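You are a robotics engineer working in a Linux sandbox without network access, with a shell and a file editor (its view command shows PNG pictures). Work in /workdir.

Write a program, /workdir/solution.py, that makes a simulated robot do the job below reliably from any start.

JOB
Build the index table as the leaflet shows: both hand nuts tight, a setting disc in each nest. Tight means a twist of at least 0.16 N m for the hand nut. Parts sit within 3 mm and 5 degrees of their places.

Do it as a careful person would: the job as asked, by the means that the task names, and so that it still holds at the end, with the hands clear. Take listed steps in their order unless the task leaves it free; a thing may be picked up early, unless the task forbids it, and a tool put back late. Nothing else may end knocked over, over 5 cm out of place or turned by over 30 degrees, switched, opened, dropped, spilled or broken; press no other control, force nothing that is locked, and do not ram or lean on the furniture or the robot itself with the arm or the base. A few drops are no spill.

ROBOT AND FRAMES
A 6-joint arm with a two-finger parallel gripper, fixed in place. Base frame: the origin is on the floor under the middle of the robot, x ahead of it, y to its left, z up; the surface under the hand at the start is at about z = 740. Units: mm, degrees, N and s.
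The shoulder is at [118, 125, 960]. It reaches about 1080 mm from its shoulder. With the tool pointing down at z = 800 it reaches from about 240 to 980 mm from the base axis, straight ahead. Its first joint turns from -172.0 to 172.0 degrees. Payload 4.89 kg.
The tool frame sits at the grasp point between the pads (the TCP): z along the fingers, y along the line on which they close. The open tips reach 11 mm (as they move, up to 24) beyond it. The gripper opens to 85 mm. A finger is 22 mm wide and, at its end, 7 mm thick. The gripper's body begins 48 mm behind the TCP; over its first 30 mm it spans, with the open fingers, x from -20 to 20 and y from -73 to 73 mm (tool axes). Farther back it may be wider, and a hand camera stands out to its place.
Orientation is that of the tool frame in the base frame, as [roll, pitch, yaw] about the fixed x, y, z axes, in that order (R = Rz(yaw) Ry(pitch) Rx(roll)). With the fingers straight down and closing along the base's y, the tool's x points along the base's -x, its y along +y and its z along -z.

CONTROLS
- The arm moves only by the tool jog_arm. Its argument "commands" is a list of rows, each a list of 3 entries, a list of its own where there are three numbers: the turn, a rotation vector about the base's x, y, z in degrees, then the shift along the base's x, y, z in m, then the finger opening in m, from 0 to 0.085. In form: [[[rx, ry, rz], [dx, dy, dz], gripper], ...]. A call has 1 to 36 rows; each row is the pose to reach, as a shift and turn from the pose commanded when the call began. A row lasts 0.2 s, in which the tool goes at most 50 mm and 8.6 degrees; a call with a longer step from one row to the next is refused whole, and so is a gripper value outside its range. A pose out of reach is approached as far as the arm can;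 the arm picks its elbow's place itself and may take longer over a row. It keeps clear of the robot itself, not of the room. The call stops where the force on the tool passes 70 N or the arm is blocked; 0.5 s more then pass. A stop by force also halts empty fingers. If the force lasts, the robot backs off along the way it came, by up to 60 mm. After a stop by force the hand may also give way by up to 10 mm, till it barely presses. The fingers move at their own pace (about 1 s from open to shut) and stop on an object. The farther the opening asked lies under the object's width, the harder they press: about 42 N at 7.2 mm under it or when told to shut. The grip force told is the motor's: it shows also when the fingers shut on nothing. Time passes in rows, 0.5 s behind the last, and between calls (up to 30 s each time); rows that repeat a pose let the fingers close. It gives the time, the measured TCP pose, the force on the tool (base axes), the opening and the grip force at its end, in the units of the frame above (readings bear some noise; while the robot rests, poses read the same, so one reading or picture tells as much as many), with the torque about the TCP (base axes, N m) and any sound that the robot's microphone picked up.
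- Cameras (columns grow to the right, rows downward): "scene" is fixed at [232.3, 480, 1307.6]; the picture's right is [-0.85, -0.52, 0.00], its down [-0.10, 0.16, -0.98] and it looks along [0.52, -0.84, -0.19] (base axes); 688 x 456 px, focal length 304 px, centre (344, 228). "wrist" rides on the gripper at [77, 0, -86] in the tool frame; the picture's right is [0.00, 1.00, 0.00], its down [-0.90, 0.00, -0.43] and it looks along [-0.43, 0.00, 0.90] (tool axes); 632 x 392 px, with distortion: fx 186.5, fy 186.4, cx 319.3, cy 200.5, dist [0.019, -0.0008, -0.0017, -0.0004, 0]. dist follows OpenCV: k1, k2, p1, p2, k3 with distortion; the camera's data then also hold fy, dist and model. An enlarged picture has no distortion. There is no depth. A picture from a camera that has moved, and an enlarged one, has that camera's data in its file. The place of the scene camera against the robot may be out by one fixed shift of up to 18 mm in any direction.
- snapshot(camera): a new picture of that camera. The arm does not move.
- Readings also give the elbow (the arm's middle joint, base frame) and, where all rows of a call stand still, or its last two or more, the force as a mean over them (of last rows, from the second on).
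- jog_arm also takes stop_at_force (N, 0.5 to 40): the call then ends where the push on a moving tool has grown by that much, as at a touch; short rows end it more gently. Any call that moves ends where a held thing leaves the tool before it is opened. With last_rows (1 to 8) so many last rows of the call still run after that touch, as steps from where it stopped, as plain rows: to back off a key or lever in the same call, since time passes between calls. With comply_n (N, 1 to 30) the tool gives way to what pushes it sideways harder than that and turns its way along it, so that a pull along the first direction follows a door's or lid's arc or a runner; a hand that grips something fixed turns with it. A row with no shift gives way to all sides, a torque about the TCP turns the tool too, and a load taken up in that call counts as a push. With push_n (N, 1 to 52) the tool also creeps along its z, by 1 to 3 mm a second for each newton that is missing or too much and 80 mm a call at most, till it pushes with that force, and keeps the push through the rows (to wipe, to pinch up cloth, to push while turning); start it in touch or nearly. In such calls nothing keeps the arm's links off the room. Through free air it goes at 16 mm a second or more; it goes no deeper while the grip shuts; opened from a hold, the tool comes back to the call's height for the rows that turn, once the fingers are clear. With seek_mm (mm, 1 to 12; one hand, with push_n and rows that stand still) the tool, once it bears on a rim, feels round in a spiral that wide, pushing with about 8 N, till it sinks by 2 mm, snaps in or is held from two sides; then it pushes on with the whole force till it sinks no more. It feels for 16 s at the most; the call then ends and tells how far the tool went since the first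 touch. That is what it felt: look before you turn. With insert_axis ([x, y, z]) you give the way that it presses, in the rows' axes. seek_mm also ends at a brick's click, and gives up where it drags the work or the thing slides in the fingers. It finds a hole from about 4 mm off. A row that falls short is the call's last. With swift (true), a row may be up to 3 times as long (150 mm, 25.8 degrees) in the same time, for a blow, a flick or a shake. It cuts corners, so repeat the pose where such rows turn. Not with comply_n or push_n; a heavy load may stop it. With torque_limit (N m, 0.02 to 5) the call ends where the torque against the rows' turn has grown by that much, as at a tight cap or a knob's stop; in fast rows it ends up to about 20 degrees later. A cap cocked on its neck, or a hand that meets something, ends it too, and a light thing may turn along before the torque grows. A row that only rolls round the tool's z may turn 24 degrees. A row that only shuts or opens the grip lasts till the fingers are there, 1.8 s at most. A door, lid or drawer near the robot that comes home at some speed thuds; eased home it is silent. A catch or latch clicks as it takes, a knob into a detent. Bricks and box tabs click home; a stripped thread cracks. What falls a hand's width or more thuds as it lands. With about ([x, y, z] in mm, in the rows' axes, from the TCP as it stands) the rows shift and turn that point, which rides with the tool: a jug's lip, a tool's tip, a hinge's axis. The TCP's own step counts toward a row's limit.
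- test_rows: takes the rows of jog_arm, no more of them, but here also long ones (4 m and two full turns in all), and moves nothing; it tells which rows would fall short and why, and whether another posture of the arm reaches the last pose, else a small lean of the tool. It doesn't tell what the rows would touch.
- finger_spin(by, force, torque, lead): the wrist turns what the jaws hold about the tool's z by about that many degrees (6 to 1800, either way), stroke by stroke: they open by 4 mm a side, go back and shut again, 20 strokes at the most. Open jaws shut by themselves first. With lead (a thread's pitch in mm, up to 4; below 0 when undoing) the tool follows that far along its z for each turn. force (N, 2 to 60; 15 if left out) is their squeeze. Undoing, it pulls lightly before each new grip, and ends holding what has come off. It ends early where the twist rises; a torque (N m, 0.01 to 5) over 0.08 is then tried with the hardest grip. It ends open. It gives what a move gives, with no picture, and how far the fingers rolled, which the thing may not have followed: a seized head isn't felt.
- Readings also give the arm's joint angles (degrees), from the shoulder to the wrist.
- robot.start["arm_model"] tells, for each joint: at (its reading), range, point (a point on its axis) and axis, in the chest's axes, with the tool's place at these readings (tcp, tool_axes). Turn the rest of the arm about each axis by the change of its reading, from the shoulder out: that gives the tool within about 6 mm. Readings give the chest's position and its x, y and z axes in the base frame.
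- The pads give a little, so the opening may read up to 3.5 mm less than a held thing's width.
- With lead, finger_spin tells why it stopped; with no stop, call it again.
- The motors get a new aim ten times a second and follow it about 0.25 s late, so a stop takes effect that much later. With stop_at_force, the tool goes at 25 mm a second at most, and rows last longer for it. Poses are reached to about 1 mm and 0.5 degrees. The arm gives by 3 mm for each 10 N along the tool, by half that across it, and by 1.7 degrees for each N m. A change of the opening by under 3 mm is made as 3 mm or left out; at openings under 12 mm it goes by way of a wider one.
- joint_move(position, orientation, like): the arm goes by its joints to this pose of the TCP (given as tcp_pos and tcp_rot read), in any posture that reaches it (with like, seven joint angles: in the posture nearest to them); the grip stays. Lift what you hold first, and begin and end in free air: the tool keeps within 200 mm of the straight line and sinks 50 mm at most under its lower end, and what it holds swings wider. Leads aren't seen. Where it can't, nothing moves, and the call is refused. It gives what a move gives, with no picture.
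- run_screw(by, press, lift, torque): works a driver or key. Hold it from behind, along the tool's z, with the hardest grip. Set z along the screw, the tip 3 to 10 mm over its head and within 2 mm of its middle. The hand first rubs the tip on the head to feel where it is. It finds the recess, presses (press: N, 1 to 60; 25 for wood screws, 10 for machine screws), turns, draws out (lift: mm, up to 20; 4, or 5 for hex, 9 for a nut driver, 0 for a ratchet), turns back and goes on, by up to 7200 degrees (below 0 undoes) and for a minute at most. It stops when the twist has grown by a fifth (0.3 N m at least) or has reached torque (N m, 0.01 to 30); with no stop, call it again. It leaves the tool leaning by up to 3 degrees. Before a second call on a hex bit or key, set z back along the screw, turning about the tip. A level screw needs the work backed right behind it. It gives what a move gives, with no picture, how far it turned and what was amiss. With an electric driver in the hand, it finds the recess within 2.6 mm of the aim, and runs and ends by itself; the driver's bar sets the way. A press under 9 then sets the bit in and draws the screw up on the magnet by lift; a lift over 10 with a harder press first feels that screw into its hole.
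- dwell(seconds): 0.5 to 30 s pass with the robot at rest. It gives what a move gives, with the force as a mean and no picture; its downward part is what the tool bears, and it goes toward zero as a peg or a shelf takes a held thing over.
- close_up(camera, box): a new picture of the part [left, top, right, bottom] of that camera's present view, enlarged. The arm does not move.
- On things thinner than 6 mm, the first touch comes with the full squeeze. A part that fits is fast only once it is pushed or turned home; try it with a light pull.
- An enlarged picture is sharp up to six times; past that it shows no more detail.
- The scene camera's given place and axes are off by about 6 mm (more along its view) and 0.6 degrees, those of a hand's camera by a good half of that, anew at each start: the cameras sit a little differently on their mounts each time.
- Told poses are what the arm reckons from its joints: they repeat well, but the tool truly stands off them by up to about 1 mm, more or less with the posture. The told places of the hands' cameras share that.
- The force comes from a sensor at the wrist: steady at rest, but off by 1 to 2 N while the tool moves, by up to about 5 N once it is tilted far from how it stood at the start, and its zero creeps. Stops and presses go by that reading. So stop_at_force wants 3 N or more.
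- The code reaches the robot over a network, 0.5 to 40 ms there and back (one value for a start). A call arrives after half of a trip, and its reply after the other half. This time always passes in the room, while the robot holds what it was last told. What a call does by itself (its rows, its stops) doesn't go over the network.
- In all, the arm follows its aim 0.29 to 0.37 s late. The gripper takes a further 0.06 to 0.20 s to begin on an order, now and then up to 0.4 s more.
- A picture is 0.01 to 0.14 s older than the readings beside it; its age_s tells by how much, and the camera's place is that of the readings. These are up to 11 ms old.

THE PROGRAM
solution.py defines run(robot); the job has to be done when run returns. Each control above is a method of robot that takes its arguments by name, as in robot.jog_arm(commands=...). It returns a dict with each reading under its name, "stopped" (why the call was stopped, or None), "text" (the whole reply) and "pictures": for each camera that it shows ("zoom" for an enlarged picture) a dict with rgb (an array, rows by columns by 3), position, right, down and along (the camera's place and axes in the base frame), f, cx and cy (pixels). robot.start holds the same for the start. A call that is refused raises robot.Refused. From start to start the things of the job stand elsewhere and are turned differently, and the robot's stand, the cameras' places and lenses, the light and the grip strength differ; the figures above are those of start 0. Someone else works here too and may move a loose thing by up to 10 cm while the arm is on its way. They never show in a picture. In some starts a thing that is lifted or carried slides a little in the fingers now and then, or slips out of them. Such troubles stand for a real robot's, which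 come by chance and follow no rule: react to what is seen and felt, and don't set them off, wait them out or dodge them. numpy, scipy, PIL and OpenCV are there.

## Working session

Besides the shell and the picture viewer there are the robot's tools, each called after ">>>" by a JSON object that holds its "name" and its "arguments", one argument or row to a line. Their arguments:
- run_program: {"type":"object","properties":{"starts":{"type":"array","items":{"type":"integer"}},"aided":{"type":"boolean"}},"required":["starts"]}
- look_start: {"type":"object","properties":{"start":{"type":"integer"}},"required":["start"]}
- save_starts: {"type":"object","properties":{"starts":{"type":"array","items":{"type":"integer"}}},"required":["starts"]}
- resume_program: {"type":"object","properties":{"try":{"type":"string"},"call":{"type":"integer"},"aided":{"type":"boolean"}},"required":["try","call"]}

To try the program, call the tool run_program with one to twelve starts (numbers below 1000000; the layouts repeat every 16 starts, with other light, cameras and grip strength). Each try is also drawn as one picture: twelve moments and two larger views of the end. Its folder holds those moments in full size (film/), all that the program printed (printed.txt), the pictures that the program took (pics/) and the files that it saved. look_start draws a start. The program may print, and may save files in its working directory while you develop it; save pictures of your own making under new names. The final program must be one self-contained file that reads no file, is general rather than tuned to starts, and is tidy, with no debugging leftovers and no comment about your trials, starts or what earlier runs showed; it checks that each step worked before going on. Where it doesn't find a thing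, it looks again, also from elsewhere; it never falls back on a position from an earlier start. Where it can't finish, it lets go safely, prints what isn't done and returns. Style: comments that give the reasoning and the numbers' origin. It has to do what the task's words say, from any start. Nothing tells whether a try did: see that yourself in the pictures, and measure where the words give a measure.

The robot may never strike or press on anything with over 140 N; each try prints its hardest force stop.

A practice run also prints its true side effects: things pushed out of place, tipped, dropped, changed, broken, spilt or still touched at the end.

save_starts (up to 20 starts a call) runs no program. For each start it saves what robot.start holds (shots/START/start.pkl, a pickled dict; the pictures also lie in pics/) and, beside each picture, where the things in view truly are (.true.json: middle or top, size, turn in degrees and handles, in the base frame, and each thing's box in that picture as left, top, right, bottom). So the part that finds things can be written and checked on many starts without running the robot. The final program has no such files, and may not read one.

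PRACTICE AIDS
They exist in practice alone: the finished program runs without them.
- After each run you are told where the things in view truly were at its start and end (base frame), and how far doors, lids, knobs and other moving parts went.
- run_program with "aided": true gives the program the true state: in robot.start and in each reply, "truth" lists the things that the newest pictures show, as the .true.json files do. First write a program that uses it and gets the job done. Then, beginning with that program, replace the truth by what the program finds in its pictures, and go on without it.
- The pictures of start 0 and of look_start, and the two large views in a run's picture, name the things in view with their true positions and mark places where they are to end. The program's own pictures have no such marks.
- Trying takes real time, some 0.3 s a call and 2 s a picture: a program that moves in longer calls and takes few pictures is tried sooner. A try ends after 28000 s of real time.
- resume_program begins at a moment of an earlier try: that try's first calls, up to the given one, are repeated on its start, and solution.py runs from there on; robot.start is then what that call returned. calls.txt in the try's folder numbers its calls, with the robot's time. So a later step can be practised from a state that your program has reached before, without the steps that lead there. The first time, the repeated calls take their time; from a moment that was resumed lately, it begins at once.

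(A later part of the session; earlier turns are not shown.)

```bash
            seen &= (leave <= enter) | (np.linalg.norm(off + nearest[..., None] * flat, axis=-1) > radius + 0.5)
        # The fingers fill the slab |x| < 11 of the tool frame and thicken towards the palm.
        eye, ray = (self.eye - self.tcp) @ self.tool, -ray @ self.tool
        for x in (13, 6, 0, -6, -13):
            t = (x - eye[0]) / np.minimum(ray[..., 0], -1e-6)
            outside = np.abs(eye[1] + t * ray[..., 1]) - self.opening / 2
            behind = fingertip(self.opening) + 2 - eye[2] - t * ray[..., 2]
            seen &= ~((t < 1) & (behind > 0) & ((behind > 55) | ((outside > -1.5) & (outside < 12 + behind))))
        return seen

    def field(self, blur):
        """Edge directions as doubled angles, so that dark-on-light and light-on-dark count alike.
        Their length levels off at 1, so that a faint edge counts nearly as much as a strong one."""
        blur = round(max(blur, 1.0), 1)
        if blur not in self.fields:
            image = cv2.GaussianBlur(self.image, (0, 0), blur / 2)
            gx, gy = cv2.Sobel(image, -1, 1, 0) / 8, cv2.Sobel(image, -1, 0, 1) / 8
            xx, yy, xy = (gx * gx).sum(2), (gy * gy).sum(2), (gx * gy).sum(2)
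            faint = 25 / (3 + blur)      # the slope of a step of some 30 grey levels
            field = np.dstack([xx - yy, 2 * xy]) / (xx + yy + faint ** 2)[..., None]
            self.fields[blur] = cv2.GaussianBlur(field, (0, 0), blur / 2)
        return self.fields[blur]

    def match(self, points, tangents, shifts, step, solids):
        """How well the edges lie on those of the picture, for each of the shifts."""
        seen = self.sees(points, solids)
        nx, ny = self.normals(points, tangents)[seen].T
        field = self.field(step * self.scale(points.mean(0)))
        scores = [(sample(field, self.project(points[seen] + some[:, None])) * np.c_[nx * nx - ny * ny, 2 * nx * ny])
                  .sum((1, 2)) for some in np.array_split(shifts, len(shifts) // 4000 + 1)]
        return np.concatenate(scores) / max(seen.sum(), len(points) / 3)

    def edges_near(self, points, tangents, window):
        """For each point the picture's edge within about `window` mm: its place, normal and weight (0 to 1)."""
        uv, normal = self.project(points), self.normals(points, tangents)
        width = max(window * self.scale(points.mean(0)), 1.5)
        along = np.arange(-np.ceil(2 * width) - 2, np.ceil(2 * width) + 3) / 2
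        profile = sample(self.image, uv[:, None] + along[:, None] * normal[:, None])
        slope = np.linalg.norm(profile[:, 2:] - profile[:, :-2], axis=2)
        before, middle, after, along = slope[:, :-2], slope[:, 1:-1], slope[:, 2:], along[2:-2]
        peak = (middle >= before) & (middle > after)
        best = np.arange(len(uv)), (peak * middle * np.exp(-(along / width) ** 2)).argmax(1)
        a, b, c = before[best], middle[best], after[best]
        offset = along[best[1]] + np.clip((a - c) / np.minimum(a - 2 * b + c, -1e-6) / 4, -0.5, 0.5)
        return uv + offset[:, None] * normal, normal, peak[best] * b ** 2 / (b ** 2 + 25)

    def table_tint(self):
        """The table is the large blue area; its tint tells the camera's colour cast and exposure."""
        t = tint(cv2.blur(self.rgb, (5, 5))).reshape(-1, 3)
        t = t[(t[:, 2] > np.percentile(t[:, 2], 10)) & (np.abs(t[:, 1]) < 0.08)]
        t = t[t[:, 0] > max(0.06, np.percentile(t[:, 0], 95) - 0.05)] if len(t) else t
        return np.median(t, 0) if len(t) > 2000 else None


def search(view, kind, pose, reach, step, yaws=None, solids=()):
    """The best pose on a grid of shifts and turns around the given one."""
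    spots = [np.zeros(3)]
    if kind.n_centred and reach > 3 * step:
        shifts = grid(reach, step)
        scores = view.match(*Thing(kind, pose).edges(slice(kind.n_centred)), shifts, step, solids)
        spots, reach = [], 2 * step
        for _ in range(3):
            spots.append(shifts[scores.argmax()])
            scores[apart(shifts, spots[-1]) < 5] = -1
    if not kind.period:
        yaws = [0]
    elif yaws is None:
        yaws = np.arange(0, kind.period, np.degrees(2 * step / kind.radius))
    shifts, found = grid(reach, step), []
    for spot in spots:
        for yaw in yaws:
            thing = Thing(kind, pose + level(spot, yaw))
            scores = view.match(*thing.edges(), shifts, step, [*solids, *thing.solids()])
            found.append((scores.max(), thing.pose + level(shifts[scores.argmax()])))
    return max(found, key=lambda f: f[0])[1]


def fit(views, kind, pose, spread, windows, solids=()):
    """Draws the edges onto the pictures' by robust least squares, in shrinking windows (mm).

    `spread` tells how far each entry of the pose may plausibly move (0 holds it).  With twelve entries
    the last six are the camera's mount.  Returns them and the share of the edges that was found."""
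    spread = np.array(spread, float)
    free, x = np.flatnonzero(spread), np.array(pose, float)

    def misses(x):
        if len(x) > 6:
            for view in views:
                view.remount(x[6:])
        points = Thing(kind, x).edges()[0]
        return np.concatenate([((view.project(points[seen]) - uv) * normal).sum(1) / view.scale(points[seen])
                               for view, seen, uv, normal, _ in found])

    for window in windows:
        thing = Thing(kind, x)
        points, tangents = thing.edges()
        visible = [(view, view.sees(points, [*solids, *thing.solids()])) for view in views]
        found = [(view, seen, *view.edges_near(points[seen], tangents[seen], window))
                 for view, seen in visible if seen.sum() >= 10]
        if not found:
            return x, 0.0
        strength, miss = np.concatenate([f[4] for f in found]), misses(x)
        slope = np.stack([(misses(x + 0.01 * np.eye(len(x))[k]) - miss) / 0.01 for k in free], 1)
        change = np.zeros(len(free))
        for _ in range(6):
            weight = strength / (1 + ((miss + slope @ change) * 3 / window) ** 2) ** 2 / 0.5 ** 2
            change = np.linalg.solve(slope.T @ (slope * weight[:, None]) + np.diag(spread[free] ** -2),
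                                     -slope.T @ (weight * miss) - (x - pose)[free] / spread[free] ** 2)
        x[free] += change
        miss = misses(x)
    close = np.abs(miss) < max(0.3, 0.8 / views[0].scale(x[:3]))
    return x, (strength * close).sum() / max(len(miss), len(points) / 3)


def locate(view, kind, pose, reach, yaws=None, solids=()):
    """Finds a thing near a pose, keeping its height and tilt.  Returns its pose and the share of edges found."""
    pixel = 1 / view.scale(pose[:3])
    spread = [5, 5, 0, 5 * bool(kind.period), 0, 0]
    pose = search(view, kind, pose, reach, max(1.2, pixel), yaws, solids)
    if kind.period:
        pose, _ = fit([view], kind, pose, spread, (2, 1.2), solids)
    # A second, fine search keeps the fit from settling on the wrong edge of a chamfer.
    pose = search(view, kind, pose, 1.5, max(0.25, pixel / 2), [0], solids)
    return fit([view], kind, pose, spread, (0.5, 0.35, 0.35), solids)


def colour_miss(view, thing, table_tint):
    """How far the thing's colour lies outside that of its kind; 0 within."""
    ring = thing.at(arc(*thing.kind.face, 40)[:, :3])
    seen = view.sees(ring, thing.solids())
    if not seen.any():
        return 1.0
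    colour = against(tint(np.median(sample(view.rgb, view.project(ring[seen])), 0)), table_tint)
    low, high = np.transpose(thing.kind.colour)
    return np.abs(colour - np.clip(colour, low, high)) @ [1, 1, 0.1]


def against(tints, table_tint):
    return (tints - table_tint * [1, 1, 0]) / [1, 1, table_tint[2]]


# The table is mapped on square cells that cover the arm's whole reach.
CELL = 2.5
_AXIS = np.arange(-1200, 1200, CELL, dtype=np.float32)
CELLS = np.stack(np.meshgrid(_AXIS, _AXIS, [np.float32(0)], indexing="ij"), -1)[:, :, 0]


def cell_of(points):
    index = np.clip(np.rint((points[..., :2] - _AXIS[0]) / CELL).astype(int), 0, len(_AXIS) - 1)
    return index[..., 0], index[..., 1]


def depth_within(mask):
    return cv2.distanceTransform(np.uint8(mask), cv2.DIST_L2, 5) * CELL


class Plan:
    """A picture redrawn as seen from straight above, true for things at height z."""

    def __init__(self, view, z):
        points = CELLS + np.float32([0, 0, z])
        self.seen = cv2.dilate(np.uint8(view.sees(points[::8, ::8])), np.ones((3, 3))).repeat(8, 0).repeat(8, 1) > 0
        self.seen[self.seen] = view.sees(points[self.seen])
        self.table_tint = view.table_tint()
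        self.tints = np.zeros(points.shape, np.float32)
        if self.table_tint is not None:
            rgb = sample(cv2.GaussianBlur(view.rgb, (0, 0), 0.7), view.project(points[self.seen]))
            self.tints[self.seen] = against(tint(rgb), self.table_tint)
        # Grey things are about 0.11 less blue than the table.  Small blue patches are bores or highlights.
        blue, green, bright = np.moveaxis(self.tints, -1, 0)
        bare = (blue > -0.06) & (np.abs(green) < 0.07) & (bright > 0.5)
        _, labels, stats, _ = cv2.connectedComponentsWithStats(np.uint8(bare), connectivity=4)
        self.bare = bare & (stats[:, 4] * CELL ** 2 > 3000)[labels]

    def blobs(self):
        """Middle and radius of the largest circles that fit into whatever covers the table."""
        depth = depth_within(~self.bare)
        smooth = cv2.GaussianBlur(depth, (0, 0), 0.7)
        peaks = (smooth == cv2.dilate(smooth, np.ones((9, 9)))) & (depth > 8) & (depth < 100) & self.seen
        blobs = []
        for radius, middle in sorted(zip(depth[peaks], CELLS[peaks].astype(float)), key=lambda b: -b[0]):
            if all(apart(middle, other) > size for other, size in blobs):
                blobs.append((middle, radius))
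        return blobs

    def stripes(self):
        """Middle and direction across of orange bars of about 21 x 150 mm.  Glare pales the orange."""
        for blueness in (-0.14, -0.18, -0.26):
            _, labels, stats, _ = cv2.connectedComponentsWithStats(
                np.uint8((self.tints[..., 0] < blueness) & (self.tints[..., 2] > 0.7)))
            for k in np.flatnonzero(np.abs(stats[:, 4] * CELL ** 2 - 3500) < 1500):
                middle, size, angle = cv2.minAreaRect(CELLS[labels == k][:, :2].copy())
                if min(size) < 32 and 130 < max(size) < 170:
                    yield np.r_[middle, 0], angle + 90 * (size[0] > size[1])


E
cat > src/c_arm.py <<'E'
# ---------------------------------------------------------------------------- the arm

class Hand(namedtuple("Hand", "tcp yaw lean")):
    """A pose of the tool with its closing line level.  `yaw` points from the TCP to the camera's side;
    at `lean` 0 the fingers point down, and a positive lean swings them towards that side."""

    @property
    def axes(self):
        x = heading(self.yaw)
        return np.c_[x, np.cross(x, UP), -UP] @ turn([0, self.lean, 0])

    def moved(self, shift=0.0, yaw=0.0):
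        return Hand(self.tcp + shift, self.yaw + yaw, self.lean)

    def posture(self):
        """First joint, distance from shoulder to wrist, and last joint.  The lengths are the arm model's."""
        axes = self.axes
        wrist = self.tcp - 242 * axes[:, 2] - [60, 0, 960]
        swing = bearing(wrist) - np.degrees(np.arcsin(134 / max(134, np.hypot(*wrist[:2]))))
        outward = np.cross(axes[:, 2], heading(swing + 90))
        wrist -= 100 * outward / np.linalg.norm(outward)
        return swing, np.hypot(wrist @ heading(swing), wrist[2]), bearing(outward @ axes * [-1, 1, 1])

    def reachable(self):
        """Upper arm and forearm make 817 mm, and the last joint ends at 175 degrees."""
        _, stretch, twist = self.posture()
        return 300 < stretch < 806 and abs(twist) < 168

    def within_reach(self):
        swing, stretch, _ = self.posture()
        return self.moved(-heading(swing) * max(0, stretch - 810))

    def turn_to(self, goal):
        """The turn in yaw to the goal that doesn't take the last joint past its ends."""
        (swing0, _, twist0), (swing1, _, twist1) = self.posture(), goal.posture()
        rough = wrap(swing1 - swing0) - (twist1 - twist0)
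        return rough + wrap(goal.yaw - self.yaw - rough)

    def balls(self, opening):
        """Balls (middles, radii) that cover fingers, links, body, camera and wrist."""
        side, end = opening / 2, fingertip(opening)
        half = [(x, side + 4, end - back, 5) for x in (-6, 6) for back in (5, 14)]
        half += [(0, side + 8, end - 30, 12), (0, side + 10, end - 48, 16), (0, side / 2 + 30, -55, 22)]
        balls = np.array([*half, *np.multiply(half, [1, -1, 1, 1]), (75, 0, -100, 32), (-45, 0, -97, 25),
                          (0, 0, -90, 40), (0, 0, -150, 45), (0, 0, -230, 60)])
        return self.tcp + balls[:, :3] @ self.axes.T, balls[:, 3]


def facing(position, twist, lean=0.0):
    """The hand at a position with its last joint at about `twist`; 0 has the camera towards the robot."""
    return Hand(position, Hand(position, 0.0, 0.0).posture()[0] + 180 - twist, lean)


class Arm:
    """Absolute poses on top of jog_arm, whose rows count from the pose last commanded."""

    def __init__(self, robot):
        self.robot, self.reading = robot, robot.start
        self.opening = 85.0          # as commanded
        self.holding = None          # the width of what has to stay between the fingers
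        self.aim, self.aim_axes = self.tcp, self.axes
        self.mount = np.zeros(6)
        self.wide = self.view(robot.start["pictures"]["wrist"])

    @property
    def tcp(self):
        return np.array(self.reading["tcp_pos"], float)

    @property
    def axes(self):
        return Rotation.from_euler("xyz", self.reading["tcp_rot"], degrees=True).as_matrix()

    @property
    def hand(self):
        axes = self.aim_axes
        return Hand(self.aim, bearing(axes[:, 1]) + 90, np.degrees(np.arcsin(axes[2, 0])))

    @property
    def width(self):
        return self.reading["gripper_width"]

    def send(self, hands, **options):
        """One call.  Returns whether it ran to its end."""
        rows = [[turn_of(h.axes @ self.aim_axes.T).tolist(), ((h.tcp - self.aim) / 1000).tolist(), self.opening / 1000]
                for h in hands]
        self.reading = self.robot.jog_arm(commands=rows, **options)
        last = hands[-1]
        off, turned = self.tcp - last.tcp, turn_of(self.axes @ last.axes.T)
        stopped = bool(self.reading["stopped"])
        # The commanded pose isn't told.  Each landing scatters round it by about 0.4 mm, so the
        # readings only nudge its estimate, unless the call ended somewhere else.
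        trust = 1.0 if stopped or np.linalg.norm(off) > 2.5 or np.linalg.norm(turned) > 2 else 0.35
        self.aim, self.aim_axes = last.tcp + trust * off, turn(trust * turned) @ last.axes
        if "push_n" in options:
            self.aim = np.r_[last.tcp[:2], self.tcp[2]]
        if self.holding and self.width < self.holding - 6:
            self.holding = None
            raise Setback("the part left the fingers")
        return not stopped

    def follow(self, hands, step=42.0, turn_step=7.8, rest=1, **options):
        """Passes through poses whose yaws count on from the present one.  Returns False at a stop."""
        rows, last = [], self.hand
        for hand in hands:
            change = np.hypot(hand.yaw - last.yaw, hand.lean - last.lean)
            n = int(max(np.linalg.norm(hand.tcp - last.tcp) / step, change / turn_step)) + 1
            rows += [Hand(*(a + (b - a) * k / n for a, b in zip(last, hand))) for k in range(1, n + 1)]
            last = hand
        rows += rows[-1:] * rest
        while rows:
            # A call's turns are kept under half a turn, where a rotation vector flips.
            n = next((k for k, row in enumerate(rows[:36]) if abs(row.yaw - rows[0].yaw) > 150), 36)
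            if not self.send(rows[:n], **options):
                return False
            rows = rows[n:]
        return True

    def move(self, goal, **options):
        """Goes straight to a pose."""
        return self.follow([goal._replace(yaw=self.hand.yaw + self.hand.turn_to(goal))], **options)

    def feel(self, goal, force):
        """Goes straight to a pose, slowly, until the push has grown by `force`.  Returns whether it got there."""
        return self.move(goal, step=4.5, rest=0, stop_at_force=force)

    def set_opening(self, opening):
        self.opening, self.holding = opening, None
        self.send([self.hand])

    def view(self, picture):
        return View(picture, self.tcp, self.axes, self.width, self.mount)

    def enlarge(self, box):
        return self.view(self.robot.close_up(camera="wrist", box=[float(b) for b in box])["pictures"]["zoom"])

    def look_at(self, middle, radius):
        """An enlarged picture of a ball.  The camera rides on the tool, so the first picture tells where it lies."""
        wide = self.wide
        point = wide.tcp + wide.tool @ self.axes.T @ (middle - self.tcp)
        size = np.array(wide.rgb.shape[1::-1])
        half = np.minimum(max(33, radius * wide.scale(point)) * size / size[1], size / 2)     # six times at most
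        centre = np.clip(wide.project(point), half, size - half)
        return self.enlarge([*centre - half, *centre + half])


E
cat > src/d_bench.py <<'E'
# ---------------------------------------------------------------------------- what lies where

FOUND = 0.4      # share of a thing's edges that a close picture shows at the least; a wrong place gives under 0.3


class Bench:
    """Finds the things on the table and moves the hand among them."""

    def __init__(self, arm):
        self.arm = arm
        self.table = ROUGH_TABLE_Z
        self.bed = None
        self.loose, self.built = [], []
        self.bare = np.zeros(CELLS.shape[:2], bool)         # where the table has been seen
        self.room = np.full(CELLS.shape[:2], 1000.0)        # distance to unknown things such as the leaflet
        self.table_tint = None

    def things(self, but=None):
        return [t for t in (self.bed, *self.built, *self.loose) if t and t is not but]

    def solids(self, but=None):
        return [s for t in self.things(but) for s in t.solids()]

    def cloud(self, but=None):
        return np.vstack([np.zeros((0, 3)), *[t.at(t.kind.cloud) for t in self.things(but)]])

    # ---- looking round

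    def overview(self, attempt=0):
        """Pictures of the whole table from above.  Each attempt takes them from other places."""
        arm, views = self.arm, []
        height, radius = ((470, 730), (380, 640), (400, 790))[attempt % 3]
        if not self.bare.any():
            self.bare = Plan(arm.wide, self.table).bare
        arm.opening = 85.0
        self.rise()
        left = list(np.arange(-154, 155, 22) + 8 * (attempt % 3))
        while True:
            # Each picture shows where the table goes on.  With none in sight, all bearings are tried.
            spread = bearing(CELLS[self.bare & (np.linalg.norm(CELLS, axis=2) < 1100)])
            low, high = np.percentile(spread, [0.3, 99.7]) if len(spread) > 1000 else (-180, 180)
            wanted = [b for b in left if low < b < high]
            if not wanted:
                return views
            b = min(wanted, key=lambda b: abs(b - bearing(arm.tcp)))
            left.remove(b)
            self.travel(Hand(radius * heading(b) + (self.table + height) * UP, b + 180, 0.0).within_reach(), floor=330)
            views.append(arm.enlarge([130, 0, 510, 235]))       # the part of the view above the fingers
            self.bare |= Plan(views[-1], self.table).bare

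    def find_bed(self, views):
        found = []
        for view in views:
            for middle, across in Plan(view, self.table + BED_TOP).stripes():
                for yaw in (across, across + 180):
                    pose = level(middle - STRIPE_X * heading(yaw) + self.table * UP, yaw)
                    pose = search(view, BED, pose, 6, 2, (-2, -1, 0, 1, 2))
                    found.append(fit([view], BED, pose, [10, 10, 10, 3, 0, 0], (5, 3, 2, 2)))
        pose, share = max(found, key=lambda f: f[1], default=(None, 0))
        return Thing(BED, np.r_[pose[:2], self.table, pose[3:]]) if share > 0.6 else None

    def calibrate(self):
        """The camera sits up to 10 mm off its told place.  Views of the bed from all sides tell how; the
        leaning ones tell the camera's height on the tool from the table's."""
        arm, views = self.arm, []
        for twist, height, lean in ((-150, 170, 0), (-90, 200, 22), (-30, 220, 0), (30, 170, 0), (90, 200, 22), (150, 220, 0)):
            hand = facing(self.bed.pose[:3] + height * UP, twist, lean)
            self.travel(hand.moved(-(30 - lean) * heading(hand.yaw)).within_reach(), floor=140)
            views.append(arm.look_at(self.bed.at(BED_TOP * UP), 150))
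        x, share = fit(views, BED, np.r_[self.bed.pose, arm.mount], [20, 20, 10, 5, 0, 0, 6, 6, 8, 1, 1, 1],
                       (10, 8, 6, 4, 3, 2, 1.2, 0.8, 0.8))
        if share > 0.6:
            self.bed.pose, arm.mount, self.table = x[:6], x[6:], x[2]
        return share > 0.6

    def take_stock(self, views):
        """Lists the loose parts that the pictures show, and maps what else stands on the table."""
        sightings, self.bare = [], np.zeros_like(self.bare)
        self.loose = []
        for view in views:
            view.remount(self.arm.mount)
            plan = Plan(view, self.table + 8)
            self.bare |= plan.bare
            for middle, radius in plan.blobs():
                for kind in PARTS:
                    if kind.blob[0] < radius < kind.blob[1]:
                        pose, share = locate(view, kind, level(middle + self.table * UP), 8 + kind.radius / 6)
                        thing = Thing(kind, pose)
                        sightings.append((share - 8 * colour_miss(view, thing, plan.table_tint), thing))
        # What several pictures agree on comes first.
        sightings = [(score, thing) for score, thing in sightings if score > 0.33]
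        votes = [sum(s for s, t in sightings if t.kind is thing.kind and apart(t.pose, thing.pose) < 8) + score
                 for score, thing in sightings]
        for k in np.argsort(votes)[::-1]:
            thing = sightings[k][1]
            if (sum(t.kind is thing.kind for t in self.things()) < thing.kind.count
                    and all(apart(t.pose, thing.pose) > 22 for t in self.loose + self.built)):
                self.loose.append(thing)
        known = np.zeros(self.bare.shape, np.uint8)
        known[cell_of(self.cloud())] = 1
        known = cv2.dilate(known, np.ones((11, 11))) > 0      # with their sides and shadows
        table = np.zeros_like(known, np.uint8)
        if self.bare.any():
            cv2.fillConvexPoly(table, cv2.convexHull(cv2.findNonZero(np.uint8(self.bare))), 1)
        unknown = cv2.morphologyEx(np.uint8(table & ~self.bare & ~known), cv2.MORPH_OPEN, np.ones((21, 21)))
        self.room = np.minimum(depth_within(unknown == 0), 1000) - depth_within(unknown)
        self.bare = (self.bare | known) & (table > 0)

    def begin(self):
        for attempt in range(3):
            views = self.overview(attempt)
            self.bed = self.find_bed(views)
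            if self.bed and self.calibrate():
                return self.take_stock(views)
        raise GiveUp("the bed plate wasn't found")

    def nearest(self, kind, fresh=False):
        """The loose part of a kind that lies nearest to the bed; looks round if there is none or if `fresh`."""
        for attempt in range(4):
            found = [t for t in self.loose if t.kind is kind]
            if found and not fresh:
                return min(found, key=lambda t: apart(t.pose, self.bed.pose))
            if attempt < 3:
                self.take_stock(self.overview(attempt))
                fresh = False
        raise GiveUp(f"no {kind.name} was found")

    def free_spot(self, thing):
        """The nearest bare spot where a part can be gripped from straight above."""
        taken = ~cv2.morphologyEx(np.uint8(self.bare), cv2.MORPH_CLOSE, np.ones((5, 5))).astype(bool)
        taken[cell_of(self.cloud(but=thing))] = True
        margin = np.minimum(depth_within(~taken), self.room - 30) - thing.kind.radius
        # Upright, the hand reaches 900 mm from the first joint with room to hover.
        usable = (margin > 10) & (np.abs(apart(CELLS, np.array([60, 0])) - 665) < 215)
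        if not usable.any():
            raise GiveUp(f"no free spot for the {thing.kind.name}")
        cost = apart(CELLS, thing.pose) + 10 * np.maximum(0, 40 - margin)
        return CELLS[usable][cost[usable].argmin()] + self.table * UP

    # ---- moving about

    def clearance(self, hand, opening, cloud):
        middles, radii = hand.balls(opening)
        gap = self.room[cell_of(middles)]
        cloud = cloud[apart(cloud, hand.tcp) < 200]
        if len(cloud):
            above = np.maximum(0, middles[:, None, 2] - cloud[:, 2])
            gap = np.minimum(gap, np.hypot(apart(middles[:, None], cloud), above).min(1))
        return (gap - radii).min()

    def rise(self):
        """Straight up till the fingers are above all parts."""
        hand = self.arm.hand
        if hand.tcp[2] < self.table + 150:
            self.arm.move(hand.moved((self.table + 150 - hand.tcp[2]) * UP).within_reach(), rest=0)

    def travel(self, goal, grip=None, floor=55.0):
        """Goes to a pose round the unknown things and just over the known ones, at least `floor` over the table."""
        start, opening = self.arm.hand, self.arm.width if grip else max(self.arm.width, self.arm.opening)
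        total = start.turn_to(goal)
        inward = -heading(bearing(start.tcp + goal.tcp))

        def route(detour):
            n = int(max((apart(start.tcp, goal.tcp) + 2 * detour) / 20, np.hypot(total, goal.lean - start.lean) / 7.6)) + 1
            return [Hand(start.tcp + t * (goal.tcp - start.tcp) + 4 * t * (1 - t) * detour * inward,
                         start.yaw + t * total, start.lean + t * (goal.lean - start.lean)) for t in np.linspace(0, 1, n + 1)]

        def outline(hand):
            """Middles, radii and lowest heights of all that moves."""
            middles, radii = hand.balls(opening)
            lows = middles[:, 2] - radii
            if not grip:
                return middles, radii, lows
            foot = grip.foot(hand)
            return np.vstack([middles, foot]), np.r_[radii, grip.thing.kind.radius], np.r_[lows, foot[2]]

        def cost(detour):
            gaps = [(self.room[cell_of(middles)] - radii).min() for middles, radii, _ in map(outline, route(detour))]
            return detour + 30 * max(0, min(20, gaps[0], gaps[-1]) - min(gaps))

        hands = route(min((0, 40, 80, 130, 200), key=cost))
        cloud, heights = self.cloud(but=grip and grip.thing), []
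        for hand in hands:
            middles, radii, lows = outline(hand)
            near = cloud[apart(cloud, hand.tcp) < 220]
            under = np.where(apart(middles[:, None], near) < radii[:, None] + 25, near[:, 2] + 12, 0)
            heights.append(hand.tcp[2] + (under.max(1, initial=self.table + floor) - lows).max())
        heights[0], heights[-1] = max(heights[0], start.tcp[2]), max(heights[-1], goal.tcp[2])
        # Ramps of 30 mm a stage, since the arm cuts corners.  It doesn't dip between two high stretches.
        stage = np.arange(len(hands))
        heights = (np.array(heights) - 30 * np.abs(stage[:, None] - stage)).max(1)
        heights = np.minimum(np.maximum.accumulate(heights), np.maximum.accumulate(heights[::-1])[::-1])
        hands = [h.moved((z - h.tcp[2]) * UP).within_reach() for h, z in zip(hands, heights)]
        if abs(total) < 3.8 * len(hands) and not grip:
            hands = hands[:-1:2] + hands[-1:]
        if not self.arm.follow([*hands, goal._replace(yaw=start.yaw + total)], rest=2):
            raise Setback("the arm was stopped on its way")


E
cat > src/e_job.py <<'E'
# ---------------------------------------------------------------------------- the steps

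HOVER = 55.0          # the TCP's height over a thing's top for a close picture
PALM = 48.0           # the gripper's body begins this far behind the TCP
TIGHT = 0.26          # well over the 0.16 N m asked for, and still light finger work
THREAD = 14.0         # length of the thread above each post's shoulder


@dataclass
class Grip:
    """How a thing lies in the hand."""
    thing: Thing
    offset: np.ndarray      # its foot in the tool frame
    spin: float             # its yaw less the hand's
    lean: float             # the hand's lean at which it is level

    def foot(self, hand):
        return hand.tcp + hand.axes @ self.offset

    def hand_at(self, foot, yaw):
        hand = Hand(foot, yaw, self.lean)
        return hand.moved(-hand.axes @ self.offset)


def planned_grip(thing, yaw, lean):
    kind = thing.kind
    if lean == 0:
        return Grip(thing, (kind.tips + fingertip(kind.width)) * UP, thing.pose[3] - yaw, 0.0)
    # Leaning, the tips' lower corner goes deepest; the pads touch the part 6 mm along the tips from it.
    tips = (kind.tips if kind.width < kind.radius or kind is NUT else 2.5) + 6 * np.sin(np.radians(lean))
    offset = np.array([-5, 0, fingertip(kind.width)]) - tips * Hand(None, yaw, lean).axes[2]
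    return Grip(thing, offset, thing.pose[3] - yaw, lean)


def jaws(kind, play):
    return min(85.0, kind.width + play)


class Job:
    def __init__(self, robot):
        self.arm = Arm(robot)
        self.bench = Bench(self.arm)
        self.grip = None

    def first(self, kind):
        return next(t for t in self.bench.built if t.kind is kind)

    def on_post(self, post, height):
        bed = self.bench.bed
        return level(bed.at(np.r_[post[:2], height]), bed.pose[3])

    def look_at(self, thing, margin):
        kind = thing.kind
        return self.arm.look_at(thing.at(0.6 * kind.height * UP), max(kind.radius, kind.height / 2 + 10) + margin)

    def held(self):
        """The held thing, with its pose as the arm's reading and the grip tell it."""
        grip, axes = self.grip, self.arm.axes
        turned = axes @ Hand(None, -grip.spin, grip.lean).axes.T
        yaw = bearing(turned[:, 0])
        grip.thing.pose = np.r_[self.arm.tcp + axes @ grip.offset, yaw, turn_of(turned @ turn(-yaw * UP))[:2]]
        return grip.thing

    def note_grip(self, thing, pose):
        axes = self.arm.axes
        lean = np.degrees(np.arcsin(attitude(pose)[:, 2] @ axes[:, 0]))
        self.grip = Grip(thing, (pose[:3] - self.arm.tcp) @ axes, pose[3] - bearing(axes[:, 1]) - 90, lean)

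    # ---- choosing how to hold a part

    def unease(self, hand, opening, cloud):
        """What speaks against a pose: little clearance above all, then a wound-up wrist."""
        if not hand.reachable():
            return np.inf
        gap = self.bench.clearance(hand, opening, cloud)
        return max(0, 25 - gap) + 5 * max(0, 6 - gap) + abs(hand.posture()[2]) / 40

    def placing(self, grip, seat, cloud):
        """The best hand yaw to set a part down with, and what speaks against it."""
        kind = grip.thing.kind
        period = kind.period if kind.period > 45 else 15        # nuts and round parts may sit at any yaw
        yaws = seat[3] - grip.spin + np.arange(0, 360, period)
        costs = [self.unease(grip.hand_at(seat[:3], yaw), jaws(kind, 12), cloud) for yaw in yaws]
        if kind is PULLEY:      # the camera has to see the driver's nose, and the wrist needs a quarter turn in hand
            costs += (np.abs(wrap(yaws - seat[3])) + 5 * np.maximum(0, np.abs(
                [grip.hand_at(seat[:3], yaw).posture()[2] for yaw in yaws]) - 110)) / 10
        return yaws[np.argmin(costs)], min(costs)

    def choose_grip(self, thing, seat=None):
        """The best grip that the arm reaches, upright if it can be.  Returns the hand's yaw and the grip."""
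        kind, cloud = thing.kind, self.bench.cloud(but=thing)
        # The pads lie best on two lobes of a nut.
        yaws = thing.pose[3] + 22.5 + np.arange(0, 360, 45 if kind is NUT else 7.5)
        for lean in (0, 10, 15, 20, 25, 30, 35, 40, 45):
            options = []
            for yaw in yaws:
                grip = planned_grip(thing, yaw, lean)
                hand = grip.hand_at(thing.pose[:3], yaw)
                if hand.moved((HOVER + 15) * UP).reachable():
                    cost = self.unease(hand, jaws(kind, 18), cloud) + abs(self.arm.hand.turn_to(hand)) / 200
                    if seat is not None and kind.period > 45 and lean == 0:
                        cost += self.placing(grip, seat, cloud)[1]
                    options.append((cost, yaw, grip))
            cost, yaw, grip = min(options, key=lambda o: o[0], default=(np.inf, 0, None))
            if cost < np.inf:
                return yaw, grip
        raise GiveUp(f"the {kind.name} lies out of reach")

    # ---- picking up

    def pick(self, thing, seat):
        arm, bench, kind = self.arm, self.bench, thing.kind
        yaw, grip = self.choose_grip(thing, seat)
        arm.opening = 85.0
        hand = grip.hand_at(thing.pose[:3], yaw)
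        bench.travel(hand.moved((thing.pose[2] + kind.height + HOVER - hand.tcp[2]) * UP), floor=40)
        high = self.look_at(thing, 20)
        pose, share = locate(high, kind, thing.pose, 15, solids=bench.solids(but=thing))
        if share < FOUND:
            raise Setback(f"the {kind.name} isn't where it was")
        thing.pose = pose
        if kind.period:
            yaw += wrap(pose[3] - grip.spin - yaw, kind.period)
        hand = grip.hand_at(pose[:3], yaw)
        arm.opening = jaws(kind, 18)
        arm.move(hand.moved((kind.height - kind.tips + 12) * UP), step=15, rest=2)
        if not arm.feel(hand, 7):
            raise Setback(f"the fingers met something beside the {kind.name}")
        low = self.look_at(thing, 8)
        pose, share = locate(low, kind, thing.pose, 4, [0], bench.solids(but=thing))
        if share < FOUND or apart(pose, thing.pose) > 3:
            raise Setback(f"the {kind.name} has moved")
        # The two lines of sight cross at the part's true height, and so at its true place.
        thing.pose, share = fit([high, low], kind, (pose + thing.pose) / 2, [3, 3, 2, 3 * bool(kind.period), 0, 0],
                                (0.8, 0.5, 0.35), bench.solids(but=thing))
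        arm.set_opening(0.0)
        if abs(arm.width - kind.width) > 3:
            raise Setback(f"the grip on the {kind.name} failed")
        arm.holding = kind.width
        self.note_grip(thing, thing.pose)
        self.grip.offset[1] = 0       # the fingers centre it

    def carry(self, foot, yaw):
        floor = 10 + max(t.kind.height for t in self.bench.loose)     # any of them may have been moved into the way
        self.bench.travel(self.grip.hand_at(foot, yaw), self.grip, floor)

    def release(self):
        arm, thing = self.arm, self.held()
        arm.set_opening(jaws(thing.kind, 12))
        self.grip = None
        return thing

    def bring_near(self):
        """Sets a part that could only be reached leaning down where it can be gripped upright."""
        grip = self.grip
        spot, cloud = self.bench.free_spot(grip.thing), self.bench.cloud(but=grip.thing)
        yaw = min(self.arm.hand.yaw + np.arange(-180, 180, 15), key=lambda yaw: self.unease(
            grip.hand_at(spot, yaw), jaws(grip.thing.kind, 12), cloud) + abs(self.arm.hand.turn_to(grip.hand_at(spot, yaw))) / 10)
        self.carry(spot + 28 * UP, yaw)
        self.arm.feel(grip.hand_at(spot - 3 * UP, yaw), 5)
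        if self.held().pose[2] > spot[2] + 6:
            raise Setback("the spot for setting down isn't free")
        thing = self.release()
        thing.pose = level(np.r_[thing.pose[:2], spot[2]], thing.pose[3])

    # ---- putting on

    def check_grip(self):
        """Measures the held part, which may have slid in the fingers."""
        thing = self.held()
        view = self.look_at(thing, 10)
        pose, share = locate(view, thing.kind, thing.pose, 8, np.arange(-8, 9, 2))
        if share < FOUND:
            raise Setback(f"the {thing.kind.name} lies askew in the fingers")
        self.note_grip(thing, pose)

    def check_bed(self):
        """Makes sure that the bed still stands where it did."""
        bench = self.bench
        view = self.arm.look_at(bench.bed.at(BED_TOP * UP), 150)
        self.held()
        pose, share = fit([view], BED, bench.bed.pose, [2, 2, 0, 1, 0, 0], (2, 1.2, 0.8), bench.solids(but=bench.bed))

    def lower(self, foot, yaw, force=6.0):
        """Lowers the held part to 2.5 mm under a height, or until it bears.  Returns how far above it the foot is."""
        self.arm.feel(self.grip.hand_at(foot - 2.5 * UP, yaw), force)
        return self.held().pose[2] - foot[2]

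    def thread_on(self, seat, entry, yaw, rest=0.0):
        """Gets the held part onto its post or peg or into its nest, whose top is at height `entry`.
        It is lowered to `rest` over its seat; returns how far above the seat it came to bear."""
        over = np.r_[seat[:2], entry + 3]
        for shift in (np.zeros(3), *(1.2 * heading(yaw + np.array([0, 180, 90, 270]))), *(2.2 * heading(yaw + np.arange(0, 360, 60)))):
            self.arm.move(self.grip.hand_at(over + shift, yaw), step=15)
            gap = self.lower(seat[:3] + shift + rest * UP, yaw) + rest
            if seat[2] + gap < entry - 2 or gap < 2.2:
                return gap
            self.arm.move(self.arm.hand.moved(4 * UP), rest=0)
        raise Setback(f"the {self.grip.thing.kind.name} didn't go on")

    def rock_home(self, seat, yaw, gap, step):
        """Tries yaws to either side until a wheel drops past the lock disc or over the square."""
        for k in (1, -1, 2, -2, 3, -3, 4, -4):
            if gap < 3:
                return
            self.arm.move(self.grip.hand_at(seat[:3] + (gap + 2) * UP, yaw + k * step), rest=0)
            gap = self.lower(seat[:3], yaw + k * step)
        if gap >= 3:
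            raise Setback(f"the {self.grip.thing.kind.name} didn't go home")

    def key_pulley(self, seat, gap):
        """The pulley's square socket can't be seen, so it is turned under a light push until it drops."""
        arm, first = self.arm, gap
        way = 1 if arm.hand.posture()[2] > 0 else -1
        for _ in range(24):
            if gap < 2.5:
                return
            if gap < first - 1.5:       # on the square's lead-in it takes the driver along, so it is rocked instead
                way = -way
            arm.follow([arm.hand.moved(yaw=7.5 * way)], turn_step=1.3, rest=0, push_n=4)
            gap = self.held().pose[2] - seat[2]
            if abs(arm.hand.posture()[2]) > 160:
                way = 1 if arm.hand.posture()[2] > 0 else -1
        raise Setback("the pulley didn't drop onto its square")

    def aim_driver(self):
        """Turns the driver by the held pulley until its pin points to the stripe."""
        arm, bench, driver = self.arm, self.bench, self.first(DRIVER)
        for _ in range(7):
            self.held()
            view = arm.look_at(driver.at(np.array([20, 0, 15])), 85)
            pose, share = locate(view, DRIVER, driver.pose, 0, np.arange(-40, 41, 1.5), bench.solids(but=driver))
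            if share < FOUND:
                return
            driver.pose[3] = pose[3]
            error = wrap(pose[3] - bench.bed.pose[3])
            if abs(error) < 1.2:
                return
            arm.follow([arm.hand.moved(yaw=-error)], turn_step=3)

    def tighten(self, seat):
        """Runs the nut down in strokes of seven lobes, so that each new grip finds the lobes as they were."""
        arm = self.arm
        arm.holding = None
        for _ in range(16):
            hand = arm.hand
            gap = self.held().pose[2] - seat[2]
            stroke = 45 * ((165 - hand.posture()[2]) // 45)
            # A torque stop comes a row late, so the last turns are slow.
            ran = arm.follow([hand.moved(yaw=-stroke)], turn_step=22.6 if gap > 3 else 11.3, rest=0, push_n=4, torque_limit=0.1)
            if not ran and self.pull_tight():
                if self.held().pose[2] - seat[2] > 3:
                    raise GiveUp("the nut binds before it is home")
                return
            arm.set_opening(jaws(NUT, 13))
            hand = arm.hand
            arm.follow([hand.moved(yaw=45 * ((165 + hand.posture()[2]) // 45))], turn_step=22.6, rest=0)
            arm.set_opening(0.0)
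            if abs(arm.width - NUT.width) > 3.5:
                raise Setback("the nut came off its post")
        raise GiveUp("the nut doesn't get tight")

    def pull_tight(self):
        """Turns on in small steps until the twist is there, as far as the wrist goes."""
        arm = self.arm
        for _ in range(20):
            if arm.hand.posture()[2] > 169:
                break
            arm.follow([arm.hand.moved(yaw=-3)], rest=2)
            if arm.reading["wrist_torque"][2] > TIGHT:
                return True
        return False

    def inspect(self, thing, seat):
        """Looks at a part that has been let go of; it has to lie on its seat."""
        arm, bench, kind = self.arm, self.bench, thing.kind
        hand = arm.hand
        tip = self.bench.bed.pose[2] + STAR_POST[2]
        arm.move(hand.moved((max(seat[2] + kind.height + HOVER, tip + 40) - hand.tcp[2]) * UP), step=25, rest=0)
        arm.opening = 85.0
        arm.follow([arm.hand], rest=2)
        thing.pose = seat.copy()
        view = self.look_at(thing, 10)
        pose, share = locate(view, kind, seat, 5, None if kind is NUT else np.arange(-12, 13, 1.5), bench.solids(but=thing))
        # A part that rides 3 mm high seems 1.4 mm off, as the camera looks at a slant.
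        if share < FOUND or apart(pose, seat) > 1.4:
            raise Setback(f"the {kind.name} doesn't sit right")
        thing.pose[3] = pose[3]

    def put_on(self, kind, seat_of, entry_over):
        """One step of the leaflet.  `seat_of` gives the part's pose at the end; what it goes onto stands `entry_over` higher."""
        arm, bench = self.arm, self.bench
        thing = bench.nearest(kind, self.unsure)
        self.unsure = False
        self.pick(thing, seat_of())
        if self.grip.lean > 5:
            self.bring_near()
            self.pick(thing, seat_of())
        seat = seat_of()
        yaw, _ = self.placing(self.grip, seat, bench.cloud(but=thing))
        self.carry(seat[:3] + (entry_over + 14) * UP, yaw)
        self.check_bed()
        self.check_grip()
        if kind.period > 45:
            yaw += wrap(seat[3] - self.grip.spin - yaw, kind.period)
        # The palm would meet the post before a bush is down, so the bush slides the last few mm.
        palm_room = self.grip.offset[2] + PALM - entry_over
        rest = max(0.0, 5 - palm_room)
        gap = self.thread_on(seat, seat[2] + entry_over, yaw, rest)
        if kind is PULLEY:
            self.key_pulley(seat, gap)
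            self.aim_driver()
        elif kind is NUT:
            self.tighten(seat)
        elif kind in (STAR, DIAL):
            self.rock_home(seat, yaw, gap, 0.8 if kind is STAR else 2.0)
        elif gap > rest + 3:
            raise Setback(f"the {kind.name} stuck on the way down")
        self.release()
        self.inspect(thing, seat)
        bench.loose.remove(thing)
        bench.built.append(thing)

    def steps(self):
        """The leaflet's steps: name, kind, seat, and the height over the seat at which the part goes on."""
        def on_post(name, kind, post, height):
            return name, kind, lambda: self.on_post(post, height), post[2] - height

        def on_peg(k):
            return lambda: level(self.first(DIAL).at(PEG_CIRCLE * heading(CORNERS[k]) + 8 * UP))

        def in_nest(k):
            return lambda: [t for t in self.bench.built if t.kind is NEST][k].pose + level(12 * UP)

        # Each seat's height is the sum of what lies under it; the nuts bear on the posts' shoulders.
        return [on_post("tall bush", TALL_BUSH, STAR_POST, BED_TOP), on_post("short bush", SHORT_BUSH, DRIVER_POST, BED_TOP),
                on_post("driver wheel", DRIVER, DRIVER_POST, 26), on_post("star wheel", STAR, STAR_POST, 32),
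                on_post("toothed pulley", PULLEY, DRIVER_POST, 58),
                on_post("hand nut on the driver post", NUT, DRIVER_POST, DRIVER_POST[2] - THREAD),
                on_post("dial plate", DIAL, STAR_POST, 57),
                on_post("hand nut on the star post", NUT, STAR_POST, STAR_POST[2] - THREAD),
                *[(f"disc nest {k + 1}", NEST, on_peg(k), 8) for k in range(4)],
                *[(f"setting disc {k + 1}", DISC, in_nest(k), 4) for k in range(4)]]

    def build(self):
        self.unsure = False
        self.bench.begin()
        for name, *step in self.steps():
            for attempt in range(5):
                try:
                    self.put_on(*step)
                    print(f"{name}: done")
                    break
                except Setback as setback:
                    print(f"{name}: {setback}")
                    if self.arm.holding or 'sit right' in str(setback):
                        raise GiveUp(str(setback))
                    self.grip, self.unsure = None, True
                    self.arm.set_opening(max(self.arm.width, 45))
            else:
                raise GiveUp(name)
        self.bench.rise()


def run(robot):
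    try:
        Job(robot).build()
    except GiveUp as reason:
        print("Not done:", reason)
E
cat > src/z_dev.py <<'E'


# ---- development logging
import pickle as _pk, sys as _sys, traceback as _tb
np.set_printoptions(precision=2, suppress=True, linewidth=200)
_LOG = open('dev.txt', 'w', buffering=1); _V = []; _N = [0]
def _log(*a): print(*a, file=_LOG)
_print = print
def print(*a, **k):
    _print(*a, **k)
    if 'file' not in k: _print('>>>', *a, file=_LOG)
def _who():
    f = _sys._getframe(2); n = []
    while f and len(n) < 2:
        if f.f_code.co_name not in ('follow', 'move', 'feel', 'look_at', 'enlarge', '_send', '_enl', '_loc', '<lambda>', 'locate'): n.append(f.f_code.co_name)
        f = f.f_back
    return '<'.join(n)
_s0 = Arm.send
def _send(self, hands, **o):
    _N[0] += 1
    try: return _s0(self, hands, **o)
    finally:
        r = self.reading; h = hands[-1]
        _log('#%d t=%.1f %s n=%d p=%s y=%.1f l=%.1f e=%s r=%s F=%s T=%s w=%.1f %s %s' % (_N[0], r['time_s'], _who(), len(hands), np.round(self.tcp, 1), wrap(h.yaw), h.lean, np.round(self.tcp - h.tcp, 1), np.round(turn_of(self.axes @ h.axes.T), 1), r['contact_force'], r['wrist_torque'], r['gripper_width'], (r['stopped'] or '')[8:60], [l for l in r['text'].split('\n') if 'sound' in l.lower() or 'heard' in l.lower()] or ''))
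Arm.send = _send
_e0 = Arm.enlarge
def _enl(self, box):
    _N[0] += 1; v = _e0(self, box); v.n = _N[0]; _V.append((_N[0], _who(), v.tcp, v.tool, v.opening, self.mount.copy())); _log('#%d picture %s' % (_N[0], _who())); return v
Arm.enlarge = _enl
_f0 = fit; _F = []
def fit(views, kind, pose, spread, windows, solids=()):
    x, q = _f0(views, kind, pose, spread, windows, solids)
    c = _sys._getframe(1).f_code.co_name
    if c not in ('locate', 'find_bed'):
        _log('   fit', c, kind.name, 'q=%.2f' % q, 'x', x, 'd', x - pose); _F.append((getattr(views[-1], 'n', 0), kind.name, np.array(pose), x, q, list(solids)))
    return x, q
_l0 = locate
def locate(view, kind, pose, reach, yaws=None, solids=()):
    x, q = _l0(view, kind, pose, reach, yaws, solids)
    c = _sys._getframe(1).f_code.co_name
    if c != 'take_stock':
        f, qf = _f0([view], kind, x, [5, 5, 5, 5 * bool(kind.period), 5, 5], (.8, .5, .35, .35), solids)
        _log('   locate', c, kind.name, 'q=%.2f' % q, 'x', x, 'd', (x - pose)[:4], 'free q=%.2f' % qf, f - x); _F.append((view.n, kind.name, np.array(pose), x, q, list(solids)))
    return x, q
_t0 = Bench.take_stock
def _ts(self, views):
    _t0(self, views); _log('   stock', [(t.kind.name, *np.round(t.pose[:2]).tolist()) for t in self.loose])
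    cv2.imwrite('map%d.png' % _N[0], np.dstack([np.uint8(self.bare) * 200, np.uint8(np.clip(self.room, 0, 255)), np.uint8(self.room < 0) * 255]))
Bench.take_stock = _ts
_r0 = run
def run(robot):
    try: _r0(robot)
    finally: _pk.dump((_V, _F), open('views.pkl', 'wb'))
E
cat > mk.sh <<'E'
#!/bin/bash
cd /workdir; cat src/[a-e]_*.py > dev/sol.py; cp dev/sol.py solution.py
[ "$1" = final ] || cat src/z_dev.py >> solution.py
python3 -c "import ast;ast.parse(open('solution.py').read())" && (python3 -m pyflakes dev/sol.py 2>/dev/null; wc -l dev/sol.py)
E
chmod +x mk.sh; ./mk.sh
cat > dev/t_stock.py <<'E'
import sys,time; sys.path.insert(0,'/workdir/dev')
from sol import *; import data,pickle
np.set_printoptions(precision=1,suppress=True,linewidth=150)
cal=pickle.load(open('/workdir/dev/cal.pkl','rb')); ims=[]
class A: pass
for k in data.runs():
    log,th=data.load(k); t0=time.time()
    vs=[View(l[3],np.array(l[1]),Rotation.from_euler('xyz',l[2],degrees=True).as_matrix(),85,np.zeros(6)) for l in log if l[0]=='survey']
    a=A(); a.mount=cal[k][6:]; b=Bench(a); bed=b.find_bed(vs); b.bed=Thing(BED,cal[k][:6]); b.take_stock(vs)
    tr=[(t['name'],np.array(t['centre'][:2]+[740.0])-(11.3*heading(t['yaw']) if t['name']=='driver wheel' else 0)) for t in th]
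    e=[min(apart(t.pose,c) for n,c in tr if n==t.kind.name) for t in b.loose]
    print(k,(bed.pose-cal[k][:6])[:4],len(b.loose),np.sort(e)[-3:],'%.1fs'%(time.time()-t0))
    im=np.dstack([np.uint8(b.room<0)*255,np.uint8(np.clip(b.room,0,100)),np.uint8(b.bare)*200]); im[cell_of(b.cloud())]=255
    far=max(b.loose,key=lambda t:np.hypot(*t.pose[:2])); s=b.free_spot(far); cv2.circle(im,tuple(int(c) for c in cell_of(s)[::-1]),int(far.kind.radius/CELL),(255,255,0),2)
    ims.append(im[420:960,0:540][::-1,::-1])
data.tile(ims,5,380,380,'/workdir/pics/a.png')
E
python3 dev/t_stock.py
```

```text
1171 dev/sol.py
1 [ 1.6  3.9 -0.   0. ] 16 [  2.1   2.6 687.4] 4.4s
3 [ 5.6  1.8 -0.  -0.3] 15 [  1.3   1.7 318. ] 5.0s
0 [  1.2   1.8   0.  359.9] 15 [  2.7   3.  324.4] 4.5s
12 [ -3.6   2.3  -0.  359.9] 15 [  2.    2.2 478.6] 4.7s
2 [ -5.5  -2.3  -0.  359.9] 14 [2.5 2.5 3.1] 4.6s
4 [  2.7  -0.9   0.  360.1] 16 [  1.6   1.7 686.9] 4.9s
5 [ -0.7   0.8  -0.  360. ] 16 [  1.7   1.8 100.7] 4.6s
6 [ -5.3  -6.2   0.  359.7] 16 [  2.4   2.8 442.4] 4.6s
7 [  6.    4.5   0.  360. ] 16 [ 2.   2.3 71.6] 4.6s
8 [  0.4   5.7  -0.  360. ] 16 [  3.2   3.2 410. ] 4.3s
```

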